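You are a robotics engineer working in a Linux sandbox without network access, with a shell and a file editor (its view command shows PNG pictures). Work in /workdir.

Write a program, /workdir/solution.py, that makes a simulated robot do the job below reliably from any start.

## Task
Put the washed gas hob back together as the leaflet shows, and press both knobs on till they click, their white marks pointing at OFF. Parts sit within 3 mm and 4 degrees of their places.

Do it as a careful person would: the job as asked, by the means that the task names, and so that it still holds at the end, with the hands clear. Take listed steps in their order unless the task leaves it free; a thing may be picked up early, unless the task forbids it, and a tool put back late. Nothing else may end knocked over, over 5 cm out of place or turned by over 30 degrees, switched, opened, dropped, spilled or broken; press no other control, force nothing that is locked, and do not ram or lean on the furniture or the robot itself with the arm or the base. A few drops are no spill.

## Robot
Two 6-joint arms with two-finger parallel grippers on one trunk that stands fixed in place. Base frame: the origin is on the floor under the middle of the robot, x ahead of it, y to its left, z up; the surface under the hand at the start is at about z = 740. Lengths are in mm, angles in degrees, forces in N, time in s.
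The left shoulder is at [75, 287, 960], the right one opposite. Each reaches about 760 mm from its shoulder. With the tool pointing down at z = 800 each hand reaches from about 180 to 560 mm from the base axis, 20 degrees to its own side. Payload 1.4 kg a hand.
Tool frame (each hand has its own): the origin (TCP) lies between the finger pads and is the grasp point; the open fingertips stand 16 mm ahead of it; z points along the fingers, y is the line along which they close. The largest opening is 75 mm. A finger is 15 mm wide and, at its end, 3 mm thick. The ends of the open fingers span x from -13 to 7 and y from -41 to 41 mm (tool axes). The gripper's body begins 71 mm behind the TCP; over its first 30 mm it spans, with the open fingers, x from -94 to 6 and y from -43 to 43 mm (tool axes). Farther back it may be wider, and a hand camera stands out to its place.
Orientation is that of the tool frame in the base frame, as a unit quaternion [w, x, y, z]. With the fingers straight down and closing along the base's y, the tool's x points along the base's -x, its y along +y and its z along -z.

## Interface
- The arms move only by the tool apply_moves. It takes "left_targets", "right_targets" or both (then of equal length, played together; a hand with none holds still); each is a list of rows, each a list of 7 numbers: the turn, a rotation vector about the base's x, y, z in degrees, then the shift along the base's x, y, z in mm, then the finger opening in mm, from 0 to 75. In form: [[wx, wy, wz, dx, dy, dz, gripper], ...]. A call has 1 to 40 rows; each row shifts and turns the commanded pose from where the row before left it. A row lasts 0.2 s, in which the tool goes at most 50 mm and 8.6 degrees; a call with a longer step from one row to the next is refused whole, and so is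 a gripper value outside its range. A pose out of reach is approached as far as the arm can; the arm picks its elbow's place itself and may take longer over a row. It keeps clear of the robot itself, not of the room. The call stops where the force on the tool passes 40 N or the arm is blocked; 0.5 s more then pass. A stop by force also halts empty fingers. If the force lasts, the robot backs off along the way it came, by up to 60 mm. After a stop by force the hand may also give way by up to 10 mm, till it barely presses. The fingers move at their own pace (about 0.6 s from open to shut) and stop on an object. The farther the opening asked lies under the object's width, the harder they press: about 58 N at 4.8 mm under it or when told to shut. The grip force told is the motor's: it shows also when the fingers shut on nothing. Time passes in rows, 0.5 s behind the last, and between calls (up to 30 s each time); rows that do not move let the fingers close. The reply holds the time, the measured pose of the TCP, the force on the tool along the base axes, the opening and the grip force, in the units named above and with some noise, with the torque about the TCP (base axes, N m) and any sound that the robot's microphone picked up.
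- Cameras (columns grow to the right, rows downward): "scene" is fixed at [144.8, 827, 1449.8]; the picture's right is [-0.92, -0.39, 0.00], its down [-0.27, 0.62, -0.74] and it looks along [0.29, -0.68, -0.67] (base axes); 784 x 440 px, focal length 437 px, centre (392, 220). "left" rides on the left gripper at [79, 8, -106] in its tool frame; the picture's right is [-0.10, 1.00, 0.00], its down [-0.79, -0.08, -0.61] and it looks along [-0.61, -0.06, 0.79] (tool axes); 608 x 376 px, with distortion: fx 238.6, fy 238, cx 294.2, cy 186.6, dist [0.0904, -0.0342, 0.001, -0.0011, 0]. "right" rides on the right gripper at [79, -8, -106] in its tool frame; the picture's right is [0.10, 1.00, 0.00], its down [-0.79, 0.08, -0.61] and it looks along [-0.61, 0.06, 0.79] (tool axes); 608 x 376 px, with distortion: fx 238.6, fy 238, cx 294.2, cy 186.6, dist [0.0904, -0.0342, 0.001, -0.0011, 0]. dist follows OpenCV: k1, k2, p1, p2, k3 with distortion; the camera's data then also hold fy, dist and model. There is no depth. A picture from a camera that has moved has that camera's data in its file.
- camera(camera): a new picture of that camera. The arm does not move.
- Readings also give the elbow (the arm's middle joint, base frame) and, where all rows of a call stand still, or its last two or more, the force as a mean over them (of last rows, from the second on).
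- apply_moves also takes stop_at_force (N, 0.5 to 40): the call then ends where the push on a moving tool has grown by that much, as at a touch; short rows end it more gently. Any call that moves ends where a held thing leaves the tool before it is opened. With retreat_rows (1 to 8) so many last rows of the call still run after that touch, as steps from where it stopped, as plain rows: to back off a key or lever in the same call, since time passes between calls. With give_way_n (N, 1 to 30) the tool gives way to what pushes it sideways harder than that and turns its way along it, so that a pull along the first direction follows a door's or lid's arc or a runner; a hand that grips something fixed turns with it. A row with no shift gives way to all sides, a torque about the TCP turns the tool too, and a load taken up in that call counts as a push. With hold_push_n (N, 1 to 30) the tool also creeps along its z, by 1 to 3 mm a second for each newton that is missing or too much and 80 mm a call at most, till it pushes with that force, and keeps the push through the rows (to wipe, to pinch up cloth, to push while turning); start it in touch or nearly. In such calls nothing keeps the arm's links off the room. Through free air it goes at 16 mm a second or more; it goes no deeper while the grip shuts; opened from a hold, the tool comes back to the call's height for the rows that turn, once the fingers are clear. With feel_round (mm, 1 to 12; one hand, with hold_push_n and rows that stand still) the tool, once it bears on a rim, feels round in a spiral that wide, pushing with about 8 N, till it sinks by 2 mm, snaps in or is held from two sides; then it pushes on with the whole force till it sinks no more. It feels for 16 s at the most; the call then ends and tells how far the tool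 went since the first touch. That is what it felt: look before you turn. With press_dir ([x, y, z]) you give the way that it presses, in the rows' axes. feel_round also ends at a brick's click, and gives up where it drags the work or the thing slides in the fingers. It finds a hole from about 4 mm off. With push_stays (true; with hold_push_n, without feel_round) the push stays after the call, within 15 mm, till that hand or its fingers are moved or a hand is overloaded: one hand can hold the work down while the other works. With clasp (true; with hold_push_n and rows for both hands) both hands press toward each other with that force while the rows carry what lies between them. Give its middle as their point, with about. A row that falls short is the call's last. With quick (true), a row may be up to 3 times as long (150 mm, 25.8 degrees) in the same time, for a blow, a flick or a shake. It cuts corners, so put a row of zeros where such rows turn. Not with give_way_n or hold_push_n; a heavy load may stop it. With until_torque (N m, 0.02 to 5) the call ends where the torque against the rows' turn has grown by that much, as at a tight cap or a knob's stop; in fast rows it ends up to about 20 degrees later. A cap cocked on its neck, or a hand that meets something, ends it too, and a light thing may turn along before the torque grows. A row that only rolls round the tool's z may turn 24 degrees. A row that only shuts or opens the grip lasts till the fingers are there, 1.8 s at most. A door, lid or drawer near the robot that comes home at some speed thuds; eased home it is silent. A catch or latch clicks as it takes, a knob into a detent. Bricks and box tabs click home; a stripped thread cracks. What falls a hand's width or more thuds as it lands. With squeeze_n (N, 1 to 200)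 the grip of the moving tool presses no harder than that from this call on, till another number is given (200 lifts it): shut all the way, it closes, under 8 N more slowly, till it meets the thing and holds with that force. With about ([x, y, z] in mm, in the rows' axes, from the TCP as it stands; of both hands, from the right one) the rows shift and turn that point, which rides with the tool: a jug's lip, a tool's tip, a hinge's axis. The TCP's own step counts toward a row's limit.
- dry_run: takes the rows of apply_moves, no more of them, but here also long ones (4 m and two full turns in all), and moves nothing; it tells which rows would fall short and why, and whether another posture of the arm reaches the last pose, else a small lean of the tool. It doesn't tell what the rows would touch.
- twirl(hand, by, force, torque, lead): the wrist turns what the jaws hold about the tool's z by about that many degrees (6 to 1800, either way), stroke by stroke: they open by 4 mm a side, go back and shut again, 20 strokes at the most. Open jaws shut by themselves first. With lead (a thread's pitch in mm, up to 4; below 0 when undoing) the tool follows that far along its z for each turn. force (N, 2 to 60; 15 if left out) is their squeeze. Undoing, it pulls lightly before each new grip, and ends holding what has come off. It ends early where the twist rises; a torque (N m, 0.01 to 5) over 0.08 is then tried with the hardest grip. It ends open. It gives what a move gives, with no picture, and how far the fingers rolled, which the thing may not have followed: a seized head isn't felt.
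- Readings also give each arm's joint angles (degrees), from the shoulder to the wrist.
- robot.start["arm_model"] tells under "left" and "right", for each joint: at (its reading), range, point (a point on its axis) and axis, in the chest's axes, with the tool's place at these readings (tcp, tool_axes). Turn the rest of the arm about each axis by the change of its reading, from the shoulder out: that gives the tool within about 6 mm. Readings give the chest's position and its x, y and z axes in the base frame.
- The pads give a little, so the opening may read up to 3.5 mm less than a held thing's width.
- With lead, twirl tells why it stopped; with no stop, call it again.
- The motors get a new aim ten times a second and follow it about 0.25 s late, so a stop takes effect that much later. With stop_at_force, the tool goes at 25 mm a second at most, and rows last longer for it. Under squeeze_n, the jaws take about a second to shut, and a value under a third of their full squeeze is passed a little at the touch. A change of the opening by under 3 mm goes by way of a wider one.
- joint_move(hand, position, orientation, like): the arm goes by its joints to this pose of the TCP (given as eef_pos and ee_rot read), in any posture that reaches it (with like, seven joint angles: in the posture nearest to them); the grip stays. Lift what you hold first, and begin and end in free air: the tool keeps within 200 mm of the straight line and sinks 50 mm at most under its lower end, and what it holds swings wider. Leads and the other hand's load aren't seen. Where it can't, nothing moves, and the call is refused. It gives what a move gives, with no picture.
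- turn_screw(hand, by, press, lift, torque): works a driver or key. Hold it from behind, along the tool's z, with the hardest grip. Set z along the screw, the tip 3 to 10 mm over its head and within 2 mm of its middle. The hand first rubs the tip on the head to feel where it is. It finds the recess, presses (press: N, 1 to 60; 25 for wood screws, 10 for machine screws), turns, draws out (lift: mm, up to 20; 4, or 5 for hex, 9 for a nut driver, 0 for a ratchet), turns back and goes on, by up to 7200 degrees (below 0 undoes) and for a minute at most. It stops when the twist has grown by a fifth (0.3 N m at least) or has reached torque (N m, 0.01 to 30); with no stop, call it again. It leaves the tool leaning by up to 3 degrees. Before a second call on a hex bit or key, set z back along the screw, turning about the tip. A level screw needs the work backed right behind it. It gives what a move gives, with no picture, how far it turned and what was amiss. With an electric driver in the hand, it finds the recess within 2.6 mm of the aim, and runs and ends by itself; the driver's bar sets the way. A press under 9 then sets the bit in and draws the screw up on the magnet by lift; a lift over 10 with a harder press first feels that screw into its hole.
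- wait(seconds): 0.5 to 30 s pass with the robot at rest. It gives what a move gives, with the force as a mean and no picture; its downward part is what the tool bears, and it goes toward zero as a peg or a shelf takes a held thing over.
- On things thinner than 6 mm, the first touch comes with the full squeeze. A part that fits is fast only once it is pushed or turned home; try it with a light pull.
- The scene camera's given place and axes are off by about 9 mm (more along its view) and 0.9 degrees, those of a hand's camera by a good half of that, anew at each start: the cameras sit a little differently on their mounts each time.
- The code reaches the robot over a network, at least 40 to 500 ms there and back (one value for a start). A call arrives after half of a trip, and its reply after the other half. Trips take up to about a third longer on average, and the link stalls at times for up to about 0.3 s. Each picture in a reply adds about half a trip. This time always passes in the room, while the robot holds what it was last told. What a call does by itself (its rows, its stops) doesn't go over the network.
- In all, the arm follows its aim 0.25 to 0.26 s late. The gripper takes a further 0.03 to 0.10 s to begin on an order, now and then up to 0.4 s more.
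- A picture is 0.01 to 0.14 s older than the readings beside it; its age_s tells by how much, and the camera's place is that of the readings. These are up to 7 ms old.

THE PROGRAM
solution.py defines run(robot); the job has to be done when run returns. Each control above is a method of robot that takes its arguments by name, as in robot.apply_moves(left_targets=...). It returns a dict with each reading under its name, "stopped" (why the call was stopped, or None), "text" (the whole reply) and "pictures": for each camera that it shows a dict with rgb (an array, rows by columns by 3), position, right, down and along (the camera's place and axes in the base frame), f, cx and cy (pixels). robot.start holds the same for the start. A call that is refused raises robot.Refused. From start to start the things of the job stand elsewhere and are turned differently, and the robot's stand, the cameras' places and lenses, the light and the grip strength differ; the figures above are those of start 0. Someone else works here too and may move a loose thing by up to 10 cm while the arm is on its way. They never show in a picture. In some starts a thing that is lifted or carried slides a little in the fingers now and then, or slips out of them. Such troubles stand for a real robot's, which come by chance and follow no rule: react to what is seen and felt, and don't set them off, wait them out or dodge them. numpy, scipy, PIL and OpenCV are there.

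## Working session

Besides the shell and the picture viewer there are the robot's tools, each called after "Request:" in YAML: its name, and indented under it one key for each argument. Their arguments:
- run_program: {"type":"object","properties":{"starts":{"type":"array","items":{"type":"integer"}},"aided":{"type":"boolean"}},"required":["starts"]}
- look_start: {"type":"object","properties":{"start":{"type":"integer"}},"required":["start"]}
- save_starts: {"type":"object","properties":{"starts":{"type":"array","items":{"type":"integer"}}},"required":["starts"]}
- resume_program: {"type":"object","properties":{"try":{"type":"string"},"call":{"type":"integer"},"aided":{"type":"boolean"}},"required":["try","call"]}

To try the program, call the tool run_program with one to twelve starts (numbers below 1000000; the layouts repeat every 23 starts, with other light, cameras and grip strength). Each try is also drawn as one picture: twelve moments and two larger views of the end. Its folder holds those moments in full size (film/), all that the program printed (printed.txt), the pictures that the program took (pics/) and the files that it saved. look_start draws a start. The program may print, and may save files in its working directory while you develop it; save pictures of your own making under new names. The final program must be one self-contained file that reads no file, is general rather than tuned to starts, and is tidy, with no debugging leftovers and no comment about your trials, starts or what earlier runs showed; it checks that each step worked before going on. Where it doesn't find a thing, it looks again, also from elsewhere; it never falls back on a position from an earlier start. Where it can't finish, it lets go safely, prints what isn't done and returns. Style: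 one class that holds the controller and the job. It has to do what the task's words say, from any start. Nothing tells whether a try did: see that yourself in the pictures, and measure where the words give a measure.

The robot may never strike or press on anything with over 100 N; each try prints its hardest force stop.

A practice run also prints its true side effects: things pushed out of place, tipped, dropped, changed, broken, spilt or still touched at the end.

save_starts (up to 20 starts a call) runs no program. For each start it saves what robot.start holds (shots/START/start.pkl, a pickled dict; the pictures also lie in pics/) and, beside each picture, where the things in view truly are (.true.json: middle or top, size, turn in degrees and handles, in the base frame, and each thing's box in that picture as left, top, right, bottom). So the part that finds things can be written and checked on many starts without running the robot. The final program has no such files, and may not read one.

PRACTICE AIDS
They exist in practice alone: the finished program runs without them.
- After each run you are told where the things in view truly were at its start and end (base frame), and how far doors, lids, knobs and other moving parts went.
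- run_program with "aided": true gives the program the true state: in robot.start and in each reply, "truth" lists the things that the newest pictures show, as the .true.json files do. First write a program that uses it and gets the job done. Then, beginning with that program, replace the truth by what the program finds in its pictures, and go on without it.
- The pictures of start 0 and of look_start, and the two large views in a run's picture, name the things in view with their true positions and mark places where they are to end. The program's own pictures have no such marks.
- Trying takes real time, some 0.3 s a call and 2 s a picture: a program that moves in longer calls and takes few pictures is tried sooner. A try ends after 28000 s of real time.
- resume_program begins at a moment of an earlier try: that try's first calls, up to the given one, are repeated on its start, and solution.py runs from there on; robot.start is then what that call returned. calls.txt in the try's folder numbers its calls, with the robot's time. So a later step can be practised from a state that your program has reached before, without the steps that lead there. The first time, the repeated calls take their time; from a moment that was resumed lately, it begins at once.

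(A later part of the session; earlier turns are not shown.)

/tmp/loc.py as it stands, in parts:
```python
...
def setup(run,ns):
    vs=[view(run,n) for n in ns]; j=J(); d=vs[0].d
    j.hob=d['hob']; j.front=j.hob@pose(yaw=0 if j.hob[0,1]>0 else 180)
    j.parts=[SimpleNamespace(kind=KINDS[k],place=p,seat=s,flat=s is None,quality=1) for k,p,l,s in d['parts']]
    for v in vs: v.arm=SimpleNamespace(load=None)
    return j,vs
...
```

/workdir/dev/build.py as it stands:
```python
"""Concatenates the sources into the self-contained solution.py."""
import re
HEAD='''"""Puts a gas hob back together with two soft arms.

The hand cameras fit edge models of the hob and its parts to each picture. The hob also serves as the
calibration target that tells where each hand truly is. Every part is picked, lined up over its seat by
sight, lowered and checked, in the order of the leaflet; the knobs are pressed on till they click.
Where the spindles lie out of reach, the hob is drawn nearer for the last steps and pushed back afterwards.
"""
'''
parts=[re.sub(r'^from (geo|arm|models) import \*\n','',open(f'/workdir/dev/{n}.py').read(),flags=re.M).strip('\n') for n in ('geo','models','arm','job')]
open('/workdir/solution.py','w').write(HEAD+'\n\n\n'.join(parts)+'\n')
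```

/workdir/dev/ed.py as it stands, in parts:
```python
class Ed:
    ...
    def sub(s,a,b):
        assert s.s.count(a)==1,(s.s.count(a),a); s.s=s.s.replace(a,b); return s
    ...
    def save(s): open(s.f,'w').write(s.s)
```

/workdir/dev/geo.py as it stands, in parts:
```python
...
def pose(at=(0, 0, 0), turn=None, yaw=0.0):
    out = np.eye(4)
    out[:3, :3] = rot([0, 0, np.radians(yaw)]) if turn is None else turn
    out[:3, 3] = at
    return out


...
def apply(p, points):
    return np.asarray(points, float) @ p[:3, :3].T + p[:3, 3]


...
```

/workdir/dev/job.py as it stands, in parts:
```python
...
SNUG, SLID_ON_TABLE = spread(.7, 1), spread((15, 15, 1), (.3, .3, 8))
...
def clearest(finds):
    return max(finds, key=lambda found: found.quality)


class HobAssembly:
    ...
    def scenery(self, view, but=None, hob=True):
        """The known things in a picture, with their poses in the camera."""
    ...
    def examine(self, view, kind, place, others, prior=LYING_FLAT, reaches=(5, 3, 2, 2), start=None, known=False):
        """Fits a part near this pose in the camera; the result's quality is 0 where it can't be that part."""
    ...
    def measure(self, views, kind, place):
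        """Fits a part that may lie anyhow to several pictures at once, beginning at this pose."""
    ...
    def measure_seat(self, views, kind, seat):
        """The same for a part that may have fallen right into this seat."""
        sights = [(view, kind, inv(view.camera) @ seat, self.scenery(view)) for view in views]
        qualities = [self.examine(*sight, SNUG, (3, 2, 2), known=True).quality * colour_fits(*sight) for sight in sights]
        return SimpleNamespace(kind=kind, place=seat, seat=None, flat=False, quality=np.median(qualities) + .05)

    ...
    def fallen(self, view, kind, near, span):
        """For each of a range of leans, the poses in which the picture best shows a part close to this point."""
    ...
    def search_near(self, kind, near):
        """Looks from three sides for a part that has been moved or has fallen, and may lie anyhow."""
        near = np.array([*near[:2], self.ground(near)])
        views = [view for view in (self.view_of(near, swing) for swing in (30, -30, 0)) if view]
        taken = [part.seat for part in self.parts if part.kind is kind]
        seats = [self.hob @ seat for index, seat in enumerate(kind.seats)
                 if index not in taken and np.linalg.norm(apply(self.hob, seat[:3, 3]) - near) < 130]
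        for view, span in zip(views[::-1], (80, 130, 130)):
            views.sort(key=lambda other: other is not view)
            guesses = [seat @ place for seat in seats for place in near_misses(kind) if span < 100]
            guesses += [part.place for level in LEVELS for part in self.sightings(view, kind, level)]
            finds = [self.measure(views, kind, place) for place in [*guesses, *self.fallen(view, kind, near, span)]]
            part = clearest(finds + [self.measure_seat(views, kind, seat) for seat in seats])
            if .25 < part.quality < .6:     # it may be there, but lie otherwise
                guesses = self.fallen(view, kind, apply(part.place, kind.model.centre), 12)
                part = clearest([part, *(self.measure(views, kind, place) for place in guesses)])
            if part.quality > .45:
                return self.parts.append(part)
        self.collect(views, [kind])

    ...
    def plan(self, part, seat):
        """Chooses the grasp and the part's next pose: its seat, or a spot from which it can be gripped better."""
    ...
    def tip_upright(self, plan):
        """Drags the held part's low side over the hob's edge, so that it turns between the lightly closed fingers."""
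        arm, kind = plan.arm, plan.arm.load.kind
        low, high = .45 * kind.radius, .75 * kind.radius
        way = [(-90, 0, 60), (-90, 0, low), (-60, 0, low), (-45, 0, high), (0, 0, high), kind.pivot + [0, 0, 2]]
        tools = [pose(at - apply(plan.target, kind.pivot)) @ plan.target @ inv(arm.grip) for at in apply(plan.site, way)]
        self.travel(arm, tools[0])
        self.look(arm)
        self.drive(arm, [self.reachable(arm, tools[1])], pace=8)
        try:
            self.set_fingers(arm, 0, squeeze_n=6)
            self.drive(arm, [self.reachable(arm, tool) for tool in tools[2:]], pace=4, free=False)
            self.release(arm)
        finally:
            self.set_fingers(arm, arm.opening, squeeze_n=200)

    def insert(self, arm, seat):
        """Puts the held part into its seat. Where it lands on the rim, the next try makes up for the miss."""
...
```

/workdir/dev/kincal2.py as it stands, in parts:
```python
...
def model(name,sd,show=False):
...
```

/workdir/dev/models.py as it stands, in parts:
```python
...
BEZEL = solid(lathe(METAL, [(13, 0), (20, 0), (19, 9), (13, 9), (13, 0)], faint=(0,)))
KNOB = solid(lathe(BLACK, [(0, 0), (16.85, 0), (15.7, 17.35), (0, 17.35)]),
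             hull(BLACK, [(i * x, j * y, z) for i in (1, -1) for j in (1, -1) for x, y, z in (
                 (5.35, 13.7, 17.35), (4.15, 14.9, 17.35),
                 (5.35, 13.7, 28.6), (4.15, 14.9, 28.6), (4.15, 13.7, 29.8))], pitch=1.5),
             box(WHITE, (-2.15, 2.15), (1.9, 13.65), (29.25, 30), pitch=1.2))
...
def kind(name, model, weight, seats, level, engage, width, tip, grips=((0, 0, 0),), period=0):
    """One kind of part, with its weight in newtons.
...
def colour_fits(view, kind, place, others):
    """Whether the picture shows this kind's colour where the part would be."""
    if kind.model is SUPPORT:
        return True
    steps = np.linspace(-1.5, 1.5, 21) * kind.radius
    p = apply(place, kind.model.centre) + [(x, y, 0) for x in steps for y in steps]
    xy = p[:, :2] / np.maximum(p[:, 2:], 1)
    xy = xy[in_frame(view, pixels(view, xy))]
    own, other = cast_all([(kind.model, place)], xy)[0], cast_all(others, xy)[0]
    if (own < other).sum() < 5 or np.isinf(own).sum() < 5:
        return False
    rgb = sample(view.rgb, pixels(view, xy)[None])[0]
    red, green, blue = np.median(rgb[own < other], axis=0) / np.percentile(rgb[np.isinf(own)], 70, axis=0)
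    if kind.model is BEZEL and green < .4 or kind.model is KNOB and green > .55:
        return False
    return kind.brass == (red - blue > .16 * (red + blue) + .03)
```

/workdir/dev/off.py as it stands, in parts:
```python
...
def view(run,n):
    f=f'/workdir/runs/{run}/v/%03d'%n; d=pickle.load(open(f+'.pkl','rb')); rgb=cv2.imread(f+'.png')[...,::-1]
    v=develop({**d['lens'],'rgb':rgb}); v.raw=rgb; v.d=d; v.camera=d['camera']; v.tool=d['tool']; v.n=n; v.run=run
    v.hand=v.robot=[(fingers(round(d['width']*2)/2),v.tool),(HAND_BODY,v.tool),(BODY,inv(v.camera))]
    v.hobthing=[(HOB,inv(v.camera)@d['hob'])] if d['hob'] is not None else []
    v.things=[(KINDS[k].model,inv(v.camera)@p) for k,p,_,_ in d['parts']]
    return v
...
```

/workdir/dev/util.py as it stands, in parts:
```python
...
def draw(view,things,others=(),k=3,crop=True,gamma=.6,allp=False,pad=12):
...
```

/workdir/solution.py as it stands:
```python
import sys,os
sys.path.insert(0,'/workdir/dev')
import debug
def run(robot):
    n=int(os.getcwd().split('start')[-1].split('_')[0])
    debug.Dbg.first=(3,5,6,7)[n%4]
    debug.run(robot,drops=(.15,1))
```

```bash
cd /workdir && grep -n "NEAR" -A4 runs/049*326/log.txt | head -40; cat /tmp/cr.py; cat /tmp/full.py; cat /tmp/loc.py
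```

```text
75:51 149 NEAR drip ring views 18 20 near [524.3  61.  849.7] truth ([517.0, 66.0, 798.0], 0) cpu 10 found
76-51 149    CAND q 0.45 [523.3  58.3 797.7] lean 0 
77-51 149    CAND q 0.35 [514.4  62.5 804. ] lean 8 
78-51 149    CAND q 0.22 [525.3  56.1 796.5] lean 0 
79-51 149    CAND q 0.18 [505.6  59.3 830.4] lean 45 
--
155:96 237 NEAR drip ring views 34 36 near [ 443.5 -330.7  864.9] truth ([422.0, -329.0, 774.0], 32) cpu 13 found
156-96 237    CAND q 0.74 [ 426.1 -336.7  774.7] lean 32 
157-96 237    CAND q 0.48 [ 429.5 -337.   773.3] lean 26 
158-96 237    CAND q 0.48 [ 427.5 -340.1  773.6] lean 25 
159-96 237    CAND q 0.48 [ 423.2 -337.2  775.6] lean 36 
--
234:142 343 NEAR large burner crown views 50 52 near [530.   55.3 842. ] truth ([517.0, 68.0, 811.0], 0) cpu 10 found
235-142 343    CAND q 0.64 [524.   59.6 812.1] lean 0 
236-142 343    CAND q 0.54 [522.8  60.6 811.5] lean 20 
237-142 343    CAND q 0.45 [522.8  59.1 829.8] lean 163 
238-142 343    CAND q 0.40 [526.   59.  813.6] lean 169 
--
330:197 447 NEAR small burner crown views 71 73 near [ 533.  -105.5  853.1] truth ([524.0, -87.0, 811.0], 54) cpu 28 found
331-197 447    CAND q 0.47 [528.3 -91.1 815.9] lean 116 
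332-197 447    CAND q 0.31 [525.6 -94.9 819.7] lean 113 
333-197 447    CAND q 0.00 [ 476.7 -127.7  817.9] lean 0 
334-197 447    CAND q 0.00 [ 600.6 -144.1  833.4] lean 17 
--
379:224 532 NEAR small burner crown views 81 83 near [ 278.5 -300.3  753.8] truth ([271.0, -294.0, 749.0], 180) cpu 14 found
380-224 532    CAND q 0.82 [ 274.4 -300.   752. ] lean 175 
381-224 532    CAND q 0.42 [ 272.6 -300.9  744.5] lean 0 
382-224 532    CAND q 0.35 [ 273.3 -300.6  749.6] lean 160 
383-224 532    CAND q 0.25 [ 273.6 -299.5  742.8] lean 0 
--
440:261 639 NEAR small burner crown views 90 92 near [398.6 -29.2 811.6] truth ([388.0, -42.0, 812.0], 90) cpu 7 found
441-261 639    CAND q 0.90 [394.  -49.3 812.8] lean 90 
442-261 639    CAND q 0.44 [391.6 -53.9 820.3] lean 111 
443-261 639    CAND q 0.00 [453.2  32.2 825.4] lean 0 
444-261 639    CAND q 0.00 [471.3  47.7 802.8] lean 0 
--
483:284 695 NEAR small burner crown views 98 100 near [400.9 -39.8 795.6] truth ([392.0, -34.0, 799.0], 0) cpu 10 found
484-284 695    CAND q 0.91 [398.4 -41.7 800.8] lean 0 
485-284 695    CAND q 0.70 [397.4 -41.6 806. ] lean 159 
486-284 695    CAND q 0.70 [397.9 -41.5 807. ] lean 168 
import sys; sys.path.insert(0,'/tmp')
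from loc import *
rows=[]
for a in sys.argv[1:]:
    run,n,x,y,z,r=a.split(':'); run=glob.glob('/workdir/runs/'+run)[0].split('/')[-1]
    rows.append(np.hstack([crop(v,inv(v.camera)@pose((float(x),float(y),float(z))),float(r),250) for v in (view(run,int(n)+i) for i in range(3))]))
if len(rows)%2: rows.append(0*rows[0])
cv2.imwrite('/tmp/p.png',np.vstack([np.hstack(rows[i:i+2]) for i in range(0,len(rows),2)]))
import sys; sys.path.insert(0,'/workdir/dev')
from off import *
run=sys.argv[1]; ims=[]
for n in map(int,sys.argv[2:]):
    v=view(run,n); im=draw(v,v.hobthing+v.things,others=v.hand,k=2,crop=False); im=cv2.resize(im,None,fx=.65,fy=.65,interpolation=cv2.INTER_AREA); cv2.putText(im,str(n),(3,14),0,.5,(0,255,255),1); ims.append(im)
if len(ims)%2: ims.append(0*ims[0])
cv2.imwrite('/tmp/p.png',np.vstack([np.hstack(ims[i:i+2]) for i in range(0,len(ims),2)]))
import sys,time; sys.path.insert(0,'/workdir/dev')
from off import *
class J(HobAssembly):
    def __init__(s): pass
def setup(run,ns):
    vs=[view(run,n) for n in ns]; j=J(); d=vs[0].d
    j.hob=d['hob']; j.front=j.hob@pose(yaw=0 if j.hob[0,1]>0 else 180)
    j.parts=[SimpleNamespace(kind=KINDS[k],place=p,seat=s,flat=s is None,quality=1) for k,p,l,s in d['parts']]
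    for v in vs: v.arm=SimpleNamespace(load=None)
    return j,vs
def truth(vs,kind,near):
    T=[t for v in vs for t in v.d['truth'] if t['name']==kind.name]
    return min(T,key=lambda t:np.hypot(*(np.array(t['centre'])[:2]-near[:2]))) if T else None
def test(run,ns,ki,near,show=4):
    j,vs=setup(run,ns); k=KINDS[ki]; near=np.array(near,float)
    j.parts=[p for p in j.parts if not(p.kind is k and p.seat is None and np.hypot(*(p.place[:2,3]-near[:2]))<70)]
    t=time.time(); g=j.fallen(vs,k,near); t1=time.time(); F=[j.measure(vs,k,p) for p in g]
    T=truth(vs,k,near); print(run,k.name,'%.1f+%.1fs'%(t1-t,time.time()-t1),T and (T['centre'],T['tilt']))
    for i in sorted(range(len(F)),key=lambda i:-F[i].quality)[:show]:
        f=F[i]; print('  #%d q %.2f'%(i,f.quality),apply(f.place,(0,0,k.height/2)),'lean %.0f'%lean_of(f.place),'under %.1f'%underside(k,f.place))
    return j,vs,F
```

```bash
cd /workdir && time python3 /tmp/loc2.py '049*326:71'
```

```text
049_start326 71 small burner crown 11s ([524.0, -87.0, 811.0], 54) 
    #76 q 0.61 [ 558.  -107.1  816.5] lean 138
    #78 q 0.32 [530.  -83.7 807. ] lean 146
    #29 q 0.31 [548.  -86.8 806.4] lean 41
real	0m11.775s
user	0m10.907s
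sys	0m1.056s
```

```bash
cd /workdir && python3 /tmp/cr.py '049*326:71:535:-95:812:70' && python3 -c "
import cv2; im=cv2.imread('/tmp/p.png'); im=im[:,:750]; cv2.imwrite('/tmp/p.png',cv2.resize(im,None,fx=1.8,fy=1.8))"
```

```text
(no output)
```

View /tmp/p.png

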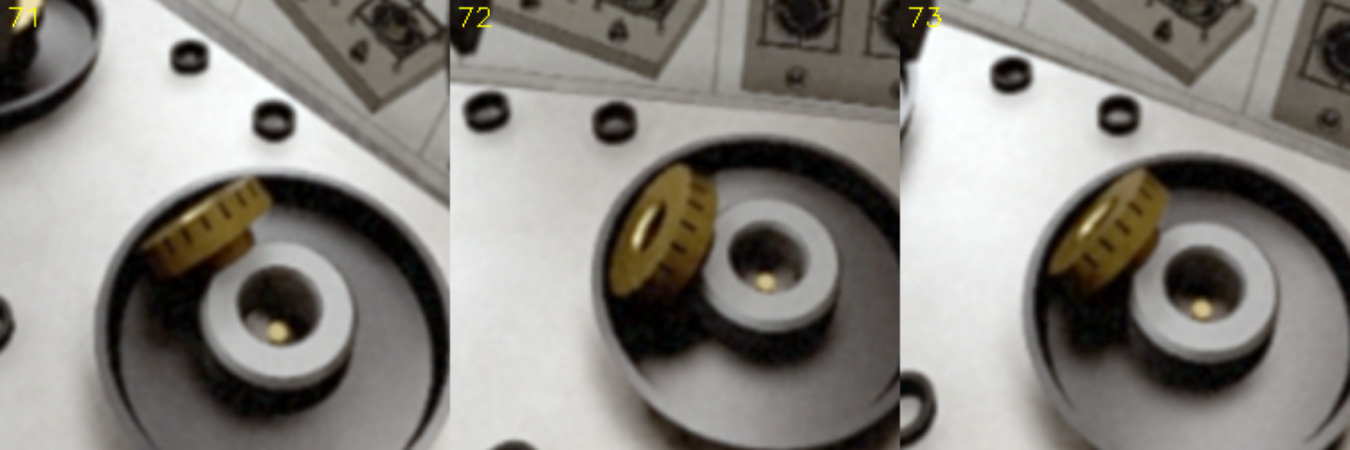

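```bash
cd /workdir && cat > /tmp/d1.py <<'E'
import sys; sys.path.insert(0,'/tmp')
from loc import *
j,vs=setup('049_start326',[71,72,73]); k=KINDS[2]; it=iter(vs); j.view_of=lambda *a:next(it); C=[]
m=j.measure
def meas(*a): f=m(*a); f.start=a[2]; C.append(f); return f
j.measure=meas; j.collect=lambda *a:None; j.wall=-460; j.search_near(k,np.array([533,-105.5,853.1]))
print(len(C))
f=max(C,key=lambda f:f.quality); print(f.quality,f.place.round(2),f.start.round(2))
j.parts=j.parts[:-1]
ims=[]
for v in vs:
    e=j.examine(v,k,inv(v.camera)@f.place,j.scenery(v),SNUG,(2,2)); print(e.quality,e.share,e.count,e.seen,colour_fits(v,k,inv(v.camera)@f.place,j.scenery(v)))
    ims.append(draw(v,[(k.model,inv(v.camera)@f.place)],others=[],k=4,crop=True))
h=min(i.shape[0] for i in ims)
cv2.imwrite('/tmp/p.png',np.hstack([cv2.resize(i,(int(i.shape[1]*400/i.shape[0]),400)) for i in ims]))
E
python3 /tmp/d1.py
```

```text
123
0.6121627196314168 [[  -0.75    0.3    -0.6   563.69]
 [   0.55    0.78   -0.31 -104.15]
 [   0.37   -0.56   -0.74  823.56]
 [   0.      0.      0.      1.  ]] [[  -0.82    0.38   -0.43  571.48]
 [   0.51    0.82   -0.26 -100.62]
 [   0.25   -0.43   -0.87  818.45]
 [   0.      0.      0.      1.  ]]
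0.5565476190476191 0.5565476190476191 64 147 True
0.5845481049562684 0.5845481049562684 66 147 True
0.6943231441048037 0.6943231441048037 75 145 True
```

View /tmp/p.png

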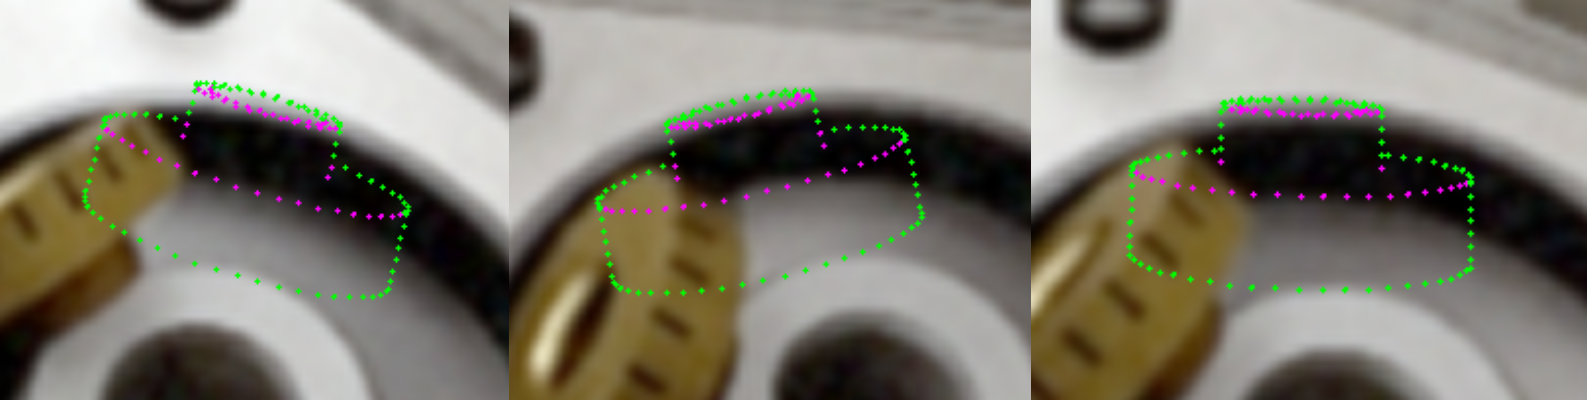

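```bash
cd /workdir/dev && cat ed.py && PYTHONPATH=. python3 - <<'E'
from ed import Ed
e=Ed('models.py')
e.sub('''    red, green, blue = np.median(rgb[own < other], axis=0) / np.percentile(rgb[np.isinf(own)], 70, axis=0)
    if kind.model is BEZEL and green < .4 or kind.model is KNOB and green > .55:
        return False
    return kind.brass == (red - blue > .16 * (red + blue) + .03)''','''    red, green, blue = (rgb[own < other] / np.percentile(rgb[np.isinf(own)], 70, axis=0)).T
    if kind.model is BEZEL and np.median(green) < .4 or kind.model is KNOB and np.median(green) > .55:
        return False
    return kind.brass == (np.median(red - blue - .16 * (red + blue)) > .03)''')
e.save()
e=Ed('job.py')
e.sub('''            if .25 < part.quality < .6:     # it may be there, but lie otherwise
                guesses = self.fallen(view, kind, apply(part.place, kind.model.centre), 12)
                part = clearest([part, *(self.measure(views, kind, place) for place in guesses)])
''','')
e.save()
E
cd /workdir; ls runs | tail -60 | tr '\n' ' '; (python3 /tmp/loc2.py '049*326:' '049*324:' '053*340:' > /tmp/o1.txt 2>&1 &) ; timeout 500 python3 dev/survtest.py $(ls runs | grep -E '^(047|049|053)_'); cat /tmp/o1.txt
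```

```text
class Ed:
    def __init__(s,f): s.f='/workdir/dev/'+f; s.s=open(s.f).read()
    def sub(s,a,b):
        assert s.s.count(a)==1,(s.s.count(a),a); s.s=s.s.replace(a,b); return s
    def between(s,a,b,new):
        assert s.s.count(a)==1,(s.s.count(a),a); i=s.s.index(a); j=s.s.index(b,i); s.s=s.s[:i]+new+s.s[j:]; return s
    def save(s): open(s.f,'w').write(s.s)
041_start86 042_start25 042_start27 043_start202 043_start203 043_start204 043_start205 043_start206 043_start207 043_start208 043_start209 043_start210 043_start211 044_start208 044_start211 045_start300 045_start301 045_start302 045_start303 045_start304 045_start305 045_start306 045_start307 045_start308 045_start309 046_start301 046_start304 046_start306 047_start310 047_start311 047_start312 047_start313 047_start314 047_start315 047_start316 047_start317 047_start318 047_start319 047_start320 047_start321 048_start321 049_start322 049_start323 049_start324 049_start325 049_start326 049_start327 049_start328 049_start329 050_start324 051_start322 052_start329 053_start336 053_start337 053_start338 053_start339 053_start340 053_start341 053_start342 053_start343 047_start310 missing [] bad [] minq 0.58
047_start311 missing [] bad [] minq 0.64
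047_start312 missing [] bad [] minq 0.59
047_start313 missing [] bad [] minq 0.55
047_start314 missing ['knob bezel'] bad [] minq 0.53
047_start315 missing [] bad [] minq 0.60
047_start316 missing [] bad [] minq 0.41
047_start317 missing [] bad [] minq 0.57
047_start318 missing [] bad [] minq 0.49
047_start319 missing [] bad [] minq 0.60
047_start320 missing [] bad [] minq 0.55
047_start321 missing [] bad [] minq 0.60
049_start322 missing [] bad [] minq 0.49
049_start323 missing [] bad [] minq 0.60
049_start324 missing [] bad [] minq 0.36
049_start325 missing [] bad [] minq 0.66
049_start326 missing [] bad [] minq 0.59
049_start327 missing [] bad [] minq 0.64
049_start326 18 drip ring 11s ([517.0, 66.0, 798.0], 0) 
    #72 q 0.80 [524.2  59.4 799. ] lean 0
    #10 q 0.53 [521.3  57.9 800.7] lean 0
    #48 q 0.45 [523.3  58.3 797.8] lean 0
049_start326 34 drip ring 9s ([422.0, -329.0, 774.0], 32) 
    #14 q 0.74 [ 426.1 -336.7  774.7] lean 32
    #5 q 0.48 [ 429.5 -337.   773.3] lean 26
    #16 q 0.44 [ 422.4 -337.2  776.5] lean 36
049_start326 50 large burner crown 14s ([517.0, 68.0, 811.0], 0) 
    #101 q 0.64 [524.   59.7 812.1] lean 0
    #99 q 0.53 [522.9  60.6 811.5] lean 20
    #118 q 0.44 [523.1  58.8 829.5] lean 163
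049_start326 71 small burner crown 38s ([524.0, -87.0, 811.0], 54) MISSING
    #141 q 0.43 [529.8 -90.7 813.7] lean 117
    #78 q 0.32 [530.  -83.7 807. ] lean 146
    #111 q 0.31 [526.5 -94.4 818.4] lean 112
049_start326 81 small burner crown 9s ([271.0, -294.0, 749.0], 180) 
    #26 q 0.82 [ 275.1 -299.5  749.5] lean 180
    #5 q 0.42 [ 272.6 -301.   744.5] lean 0
    #25 q 0.32 [ 273.4 -300.7  749.4] lean 160
049_start326 90 small burner crown 6s ([388.0, -42.0, 812.0], 90) 
    #12 q 0.90 [394.  -49.3 812.8] lean 90
    #17 q 0.33 [391.7 -53.9 820.2] lean 112
    #14 q 0.13 [390.3 -53.5 821.2] lean 85
049_start326 98 small burner crown 8s ([392.0, -34.0, 799.0], 0) 
    #6 q 0.90 [398.2 -41.2 800.8] lean 0
    #24 q 0.70 [397.4 -41.6 806. ] lean 160
    #27 q 0.69 [396.4 -42.6 800.5] lean 180
049_start326 113 large burner cap 13s ([515.0, 88.0, 829.0], 0) 
    #5 q 0.62 [522.   80.7 828.4] lean 0
    #7 q 0.37 [520.4  76.  836.2] lean 8
    #45 q 0.37 [474.9  62.1 817.9] lean 25
049_start324 19 drip ring 10s ([615.0, 61.0, 813.0], 17) 
    #18 q 0.51 [629.6  65.9 813.3] lean 17
    #17 q 0.26 [636.2  60.5 813.3] lean 12
    #5 q 0.26 [635.6  53.1 813.4] lean 5
049_start324 35 drip ring 6s ([413.0, -446.0, 748.0], 0) 
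    #0 q 0.74 [ 435.5 -443.7  748.7] lean 0
    #6 q 0.48 [ 432.3 -443.1  753.2] lean 0
    #7 q 0.34 [ 423.5 -443.   756.8] lean 9
049_start324 53 large burner crown 15s ([607.0, 18.0, 819.0], 0) 
    #96 q 0.82 [621.9  23.5 820.2] lean 0
    #48 q 0.63 [621.7  23.7 828.4] lean 179
    #12 q 0.58 [624.3  23.  822.4] lean 10
049_start324 73 small burner crown 13s ([615.0, -154.0, 811.0], 0) 
    #123 q 0.71 [ 633.  -148.6  811.5] lean 0
    #99 q 0.68 [ 634.1 -149.8  809.6] lean 13
    #97 q 0.67 [ 633.3 -149.2  812. ] lean 0
049_start324 90 large burner cap 8s ([395.0, 235.0, 748.0], 180) 
    #28 q 0.93 [408.2 237.2 747.4] lean 180
    #27 q 0.60 [405.1 237.1 747.4] lean 180
    #16 q 0.33 [388.6 240.2 770.8] lean 85
049_start324 98 large burner cap 8s ([404.0, 431.0, 748.0], 180) 
    #25 q 0.86 [413.7 433.3 747.4] lean 180
    #23 q 0.20 [401.  427.2 762.2] lean 145
    #16 q 0.19 [396.4 423.1 767.1] lean 87
049_start324 104 large burner cap 41s ([590.0, 528.0, 8.0], 180) MISSING
    #16 q 0.00 [405.9 500.4 769.2] lean 114
    #18 q -0.00 [349.9 466.4 821. ] lean 136
    #19 q -0.00 [346.3 467.2 818.1] lean 135
049_start324 117 large burner cap 41s ([590.0, 528.0, 8.0], 180) MISSING
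    #54 q 0.32 [ 594.8 -178.   800.3] lean 0
    #3 q 0.19 [ 600.7 -382.3  782.8] lean 23
    #30 q 0.19 [ 611.7 -368.   773.4] lean 25
049_start324 129 large burner cap 37s ([590.0, 528.0, 8.0], 180) MISSING
    #43 q 0.37 [ 609.5 -371.   772.2] lean 113
    #33 q 0.29 [ 606.9 -373.4  761.4] lean 48
    #4 q 0.20 [ 600.9 -382.6  782.3] lean 18
053_start340 16 drip ring 8s ([503.0, 412.0, 748.0], 0) 
    #7 q 0.71 [509.1 414.3 748.4] lean 0
    #16 q 0.30 [506.  408.2 751.8] lean 7
    #13 q 0.11 [503.1 417.3 750.8] lean 9
053_start340 76 large burner cap 12s ([549.0, 77.0, 815.0], 165) 
    #94 q 0.60 [559.   80.1 816.7] lean 164
    #114 q 0.21 [543.6  87.2 819.5] lean 128
    #102 q 0.21 [540.9  82.7 815.1] lean 51
053_start340 95 large burner cap 38s ([549.0, 77.0, 815.0], 165) MISSING
    #0 q 0.00 [715.  360.6 773.1] lean 0
    #2 q 0.00 [749.1 323.8 747.3] lean 0
    #3 q -0.00 [765.  373.8 747.7] lean 23
053_start340 106 large burner cap 20s ([549.0, 77.0, 815.0], 165) 
    #28 q 0.47 [ 585.7 -101.8  803.6] lean 0
    #44 q 0.38 [669.1 -84.2 847.9] lean 108
    #30 q 0.35 [ 578.2 -101.1  825.3] lean 28
053_start340 110 large burner cap 36s ([549.0, 77.0, 815.0], 165) MISSING
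    #28 q 0.45 [ 585.1 -100.2  801.8] lean 0
    #11 q 0.37 [ 562.4 -116.7  819.6] lean 67
    #14 q 0.34 [ 579.9 -116.3  823.8] lean 89
053_start340 121 large burner cap 38s ([549.0, 77.0, 815.0], 165) MISSING
    #151 q 0.29 [557.9  80.5 819.9] lean 178
    #121 q 0.26 [547.3  86.  798.4] lean 180
    #33 q 0.25 [559.2 100.3 829.1] lean 35
```

```bash
cd /workdir; grep -m2 "collect" runs/047_start314/log.txt; pgrep -af python | head; timeout 400 python3 dev/survtest.py 053_start336 053_start337 053_start338 053_start339 053_start340 > /tmp/o2.txt & timeout 400 python3 dev/survtest.py 053_start341 053_start342 053_start343 049_start328 049_start329; wait; cat /tmp/o2.txt
```

```text
31 90 collect 333.7s missing ['knob bezel']
221 560 collect 15.7s missing ['knob bezel']
053_start341 missing [] bad [] minq 0.54
053_start342 missing [] bad [] minq 0.55
053_start343 missing [] bad [] minq 0.61
049_start328 missing [] bad [] minq 0.58
049_start329 missing [] bad [] minq 0.57
053_start336 missing [] bad [] minq 0.58
053_start337 missing [] bad [] minq 0.53
053_start338 missing [] bad [] minq 0.65
053_start339 missing [] bad [] minq 0.35
053_start340 missing [] bad [] minq 0.54
```

```bash
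cd /workdir; sed -n 250,330p dev/job.py
```

```text
        view, tool = develop(picture), camera_pose(picture) @ inv(arm.mount)
        view.arm, view.q = arm, inverse(arm.shoulder, tool)
        moved = offset(arm.last_look, tool)
        fade = np.ones(len(DOUBT))
        fade[LOCAL] = .85 * np.exp(-np.linalg.norm(moved[:3]) / 80 - np.linalg.norm(moved[3:]) / .3)
        arm.calibration, arm.last_look = arm.calibration * fade, tool
        arm.doubt = arm.doubt * np.outer(fade, fade) + np.diag(DOUBT ** 2 * (1 - fade ** 2))
        self.place_camera(view)
        if arm.finger_sightings < 5 and arm.width > 70:
            self.calibrate_on_fingers(view)
        if self.hob_moved:
            self.track_hob(view)
        else:
            self.calibrate_on_hob(view)
        return view

    @staticmethod
    def camera_at(view, x):
        return true_tool(view.arm, view.q, x) @ nudged(view.arm.mount, x[MOUNT])

    def place_camera(self, view):
        arm = view.arm
        view.camera, view.tool = self.camera_at(view, arm.calibration), inv(nudged(arm.mount, arm.calibration[MOUNT]))
        view.robot = [(fingers(round(arm.width * 2) / 2), view.tool), (HAND_BODY, view.tool), (BODY, inv(view.camera))]

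    def scenery(self, view, but=None, hob=True):
        """The known things in a picture, with their poses in the camera."""
        arm, things = view.arm, list(view.robot)
        if hob:
            things.append((HOB, inv(view.camera) @ self.hob))
        for part in self.parts:
            if part is not but:
                place = view.tool @ arm.grip if part is arm.load else inv(view.camera) @ part.place
                things.append((part.kind.model, place))
        return things

    @staticmethod
    def expectation(arm, place_of):
        """A pose that depends on the calibration, and the information matrix of that forecast."""
        rates = jacobian(place_of, arm.calibration)
        return place_of(arm.calibration), np.linalg.inv(rates @ arm.doubt @ rates.T)

    def learn(self, view, place_of, found, trust=1.0):
        """A Kalman update of the arm's calibration by a pose found in the picture."""
        arm, x, info = view.arm, view.arm.calibration, found.info * trust
        for _ in range(2):
            rates = jacobian(place_of, x)
            spreads = rates @ arm.doubt @ rates.T
            miss = offset(place_of(x), found.place) + rates @ (x - arm.calibration)
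            x = arm.calibration + arm.doubt @ rates.T @ np.linalg.solve(spreads, miss)
        doubt = arm.doubt - arm.doubt @ rates.T @ np.linalg.solve(np.eye(6) + info @ spreads, info) @ rates @ arm.doubt
        arm.calibration, arm.doubt = x, (doubt + doubt.T) / 2
        self.place_camera(view)

    def calibrate_on_fingers(self, view):
        def tool_in_camera(x):
            return inv(nudged(view.arm.mount, x[MOUNT]))
        arm, model = view.arm, view.robot[0][0]
        place, prior = self.expectation(arm, tool_in_camera)
        if not arm.finger_sightings:
            tries = [fit(view, model, place, prior, [(HAND_BODY, start)], (16, 10, 6, 4, 3, 2), start)
                     for start in (inv(arm.mount @ pose(shift)) for shift in MOUNT_GUESSES)]
            view.tool = max(tries, key=lambda found: found.share).place
        found = fit(view, model, place, prior, [(HAND_BODY, view.tool)], (6, 4, 3, 2), view.tool)
        if found.share > .6:
            self.learn(view, tool_in_camera, found, trust=.3)
            arm.finger_sightings += 1
        self.place_camera(view)

    def calibrate_on_hob(self, view):
        def hob_in_camera(x):
            return inv(self.camera_at(view, x)) @ self.hob
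        arm, others = view.arm, self.scenery(view, hob=False)
        if self.hob is None and not self.discover_hob(view):
            return
        place, prior = self.expectation(arm, hob_in_camera)
        found = fit(view, HOB, place, prior, others, (4, 3, 2, 2) if arm.sightings > 5 else (9, 6, 4, 3, 2, 2))
        if found.share < .8 and arm.sightings < 6:
            tries = [fit(view, HOB, place, prior, others, start=guess) for guess in hob_guesses(view, others)
                     if np.linalg.norm(offset(place, guess)[3:]) < .5]
            found = max([found, *tries], key=lambda f: f.share * min(f.count, 150))
```

```bash
cd /workdir && python3 - <<'E'
s=open('dev/build.py').read()
s=s.replace("""Where the spindles lie out of reach, the hob is drawn nearer for the last steps and pushed back afterwards.
""","""A part that has been moved or has slipped is searched for and, if it has overturned, set upright again.
Where the spindles lie out of reach, the hob is drawn nearer for the last steps and pushed back afterwards.
""")
open('dev/build.py','w').write(s)
E
python3 dev/build.py && wc -l solution.py && awk 'length>120{print FILENAME": "FNR": "length}' solution.py; python3 -m pyflakes solution.py 2>&1 | head; grep -nE "open\(|pickle|truth|/workdir|import |print\(" solution.py; sed -n 1,140p solution.py
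```

```text
1736 solution.py
solution.py: 1175: 121
solution.py: 1498: 121
python3.13: No module named pyflakes
9:from functools import lru_cache
10:from types import SimpleNamespace
12:import cv2
13:import numpy as np
14:from scipy.spatial import ConvexHull, cKDTree
15:from scipy.spatial.transform import Rotation
571:# An arm's calibration: what lies between its readings and the truth, with the values and spreads expected.
1706:                print(f"Trying again: {trouble}")
1709:                print(f"Giving up: {trouble}")
1727:                print("The hob could not be pushed back to its place.")
1731:            print(f"Giving up: {trouble}")
1732:        print("Not in place: " + ", ".join(kind.name for kind, _ in steps) if steps else "The hob is put together.")
"""Puts a gas hob back together with two soft arms.

The hand cameras fit edge models of the hob and its parts to each picture. The hob also serves as the
calibration target that tells where each hand truly is. Every part is picked, lined up over its seat by
sight, lowered and checked, in the order of the leaflet; the knobs are pressed on till they click.
A part that has been moved or has slipped is searched for and, if it has overturned, set upright again.
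Where the spindles lie out of reach, the hob is drawn nearer for the last steps and pushed back afterwards.
"""
from functools import lru_cache
from types import SimpleNamespace

import cv2
import numpy as np
from scipy.spatial import ConvexHull, cKDTree
from scipy.spatial.transform import Rotation

# ---------------------------------------------------------------- poses (4 x 4 matrices, mm)


def unit(v):
    return v / np.maximum(np.linalg.norm(v, axis=-1, keepdims=True), 1e-12)


def rot(vector):
    """Rotation matrix of a rotation vector in radians."""
    return cv2.Rodrigues(np.asarray(vector, float))[0]


def rotvec(matrix):
    return Rotation.from_matrix(matrix).as_rotvec()


def pose(at=(0, 0, 0), turn=None, yaw=0.0):
    out = np.eye(4)
    out[:3, :3] = rot([0, 0, np.radians(yaw)]) if turn is None else turn
    out[:3, 3] = at
    return out


def inv(p):
    return pose(-p[:3, :3].T @ p[:3, 3], p[:3, :3].T)


def apply(p, points):
    return np.asarray(points, float) @ p[:3, :3].T + p[:3, 3]


def lifted(p, height):
    return pose((0, 0, height)) @ p


def nudged(p, step):
    """The pose shifted by step[:3] and turned by step[3:], both in its own axes."""
    return p @ pose(step[:3], rot(step[3:6]))


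def offset(a, b):
    """The step that nudges pose a to pose b."""
    d = inv(a) @ b
    return np.r_[d[:3, 3], rotvec(d[:3, :3])]


def yaw_of(p):
    return np.degrees(np.arctan2(p[1, 0] - p[0, 1], p[0, 0] + p[1, 1]))


def lean_of(p):
    return np.degrees(np.arccos(np.clip(p[2, 2], -1, 1)))


def wrap(angle, period=360.0):
    return (angle + period / 2) % period - period / 2


def jacobian(place_of, x):
    """How the pose place_of(x) is nudged by each element of x."""
    place = place_of(x)
    return np.array([offset(place, place_of(x + step)) for step in np.eye(len(x)) * 1e-5]).T * 1e5


def spread(mm, degrees):
    """Information matrix of a pose with these standard deviations along and about its axes."""
    return np.diag(1 / np.r_[np.ones(3) * mm, np.radians(np.ones(3) * degrees)] ** 2)


# ---------------------------------------------------------------- solid models

BLACK, GLOSS, BRASS, METAL, PLATE, WHITE, HAND, NOTHING = range(8)
SHADE = np.array([0, 1, 1, 2, 2, 3, 0, 2])      # the surfaces ranked by brightness


def lathe(tone, profile, at=(0, 0), faint=()):
    """A turned body of one tone, or one a stretch. Its (r, z) profile runs anticlockwise; faint corners don't show."""
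    return SimpleNamespace(tone=tone, profile=np.array(profile, float), at=np.array(at, float), faint=faint)


def hull(tone, corners, pitch=3.0):
    """A convex body around these corners."""
    return SimpleNamespace(tone=tone, corners=np.array(corners, float), pitch=pitch)


def box(tone, xs, ys, zs, yaw=0.0, pitch=3.0):
    return hull(tone, apply(pose(yaw=yaw), [(x, y, z) for x in xs for y in ys for z in zs]), pitch)


def solid(*bodies):
    """Joins bodies to a model: faces to cast rays on, and points with tangents along its edges."""
    cones, planes, points, tangents = [], [], [], []
    for body in bodies:
        if hasattr(body, "profile"):
            for i, (r, z) in enumerate(body.profile):
                if r > 0 and i not in body.faint:
                    a = np.linspace(0, 2 * np.pi, int(16 + 1.5 * r + .01), endpoint=False) + .1
                    points.append(np.c_[body.at[0] + r * np.cos(a), body.at[1] + r * np.sin(a), z + 0 * a])
                    tangents.append(np.c_[-np.sin(a), np.cos(a), 0 * a])
            tones = np.broadcast_to(body.tone, len(body.profile) - 1)
            cones += [[*body.at, *a, *b, tone] for a, b, tone in zip(body.profile, body.profile[1:], tones)]
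            continue
        shell = ConvexHull(body.corners)
        planes.append((np.unique(shell.equations.round(6), axis=0), body.tone))
        edges = {tuple(sorted(set(shell.simplices[i]) & set(shell.simplices[j])))
                 for i, near in enumerate(shell.neighbors) for j in near
                 if shell.equations[i, :3] @ shell.equations[j, :3] < .999}
        for a, b in (body.corners[list(e)] for e in sorted(edges)):
            count = int(np.linalg.norm(b - a) / body.pitch + .51)
            points.append(a + (b - a) * (np.arange(count)[:, None] + .5) / max(count, 1))
            tangents.append(np.tile(unit(b - a), (count, 1)))
    points = np.vstack(points)
    centre = (points.min(0) + points.max(0)) / 2
    return SimpleNamespace(cones=np.array(cones).reshape(-1, 7), planes=planes, points=points, centre=centre,
                           tangents=np.vstack(tangents), radius=np.linalg.norm(points - centre, axis=1).max() + 3)


def edges_of(model, eye):
    """Points and tangents of the model's edges and of its outlines as seen from eye."""
    points, tangents = [model.points], [model.tangents]
    for x, y, r0, z0, r1, z1, _ in model.cones[model.cones[:, 5] - model.cones[:, 3] > 2.2]:
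        cosine = (r0 + (r1 - r0) * (eye[2] - z0) / (z1 - z0)) / np.hypot(eye[0] - x, eye[1] - y)
        if abs(cosine) < 1:
            count = int((z1 - z0) / 1.5 + .01)
```

```bash
cd /workdir/dev && PYTHONPATH=. python3 - <<'E'
from ed import Ed
e=Ed('job.py')
e.sub('''        sights = [(view, kind, inv(view.camera) @ seat, self.scenery(view)) for view in views]
        qualities = [self.examine(*sight, SNUG, (3, 2, 2), known=True).quality * colour_fits(*sight) for sight in sights]
''','''        looks = [(view, kind, inv(view.camera) @ seat, self.scenery(view)) for view in views]
        qualities = [self.examine(*look, SNUG, (3, 2, 2), known=True).quality * colour_fits(*look) for look in looks]
''')
e.sub('''        tools = [pose(at - apply(plan.target, kind.pivot)) @ plan.target @ inv(arm.grip) for at in apply(plan.site, way)]
''','''        pivot = apply(plan.target, kind.pivot)
        tools = [pose(at - pivot) @ plan.target @ inv(arm.grip) for at in apply(plan.site, way)]
''')
e.save()
E
cd /workdir; python3 dev/build.py; awk 'length>120{print FILENAME": "FNR": "length}' solution.py
python3 - <<'E'
import ast,re,collections
src=open('/workdir/solution.py').read(); t=ast.parse(src)
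names=collections.Counter(re.findall(r'[A-Za-z_]\w*',src))
defs=[n.name for n in ast.walk(t) if isinstance(n,ast.FunctionDef)]+[x.id for n in t.body if isinstance(n,ast.Assign) for tg in n.targets for x in ast.walk(tg) if isinstance(x,ast.Name)]
print('unused',[d for d in defs if names[d]<2])
import sys; sys.path.insert(0,'/workdir'); import solution,builtins,symtable
def walk(s):
    for y in s.get_symbols():
        if y.is_global() and y.is_referenced() and not hasattr(solution,y.get_name()) and not hasattr(builtins,y.get_name()): print('undefined',y.get_name())
    for c in s.get_children(): walk(c)
walk(symtable.symtable(src,'s','exec'))
E
cp solution.py dev/solution_v6.py; rm -rf __pycache__; df -h /workdir | tail -1
```

```text
unused ['__init__']
undefined x
undefined y
undefined i
undefined j
undefined at
undefined bore
undefined z
undefined yaw
undefined body
undefined index
/dev/vda        252G   12G   70G  15% /
```

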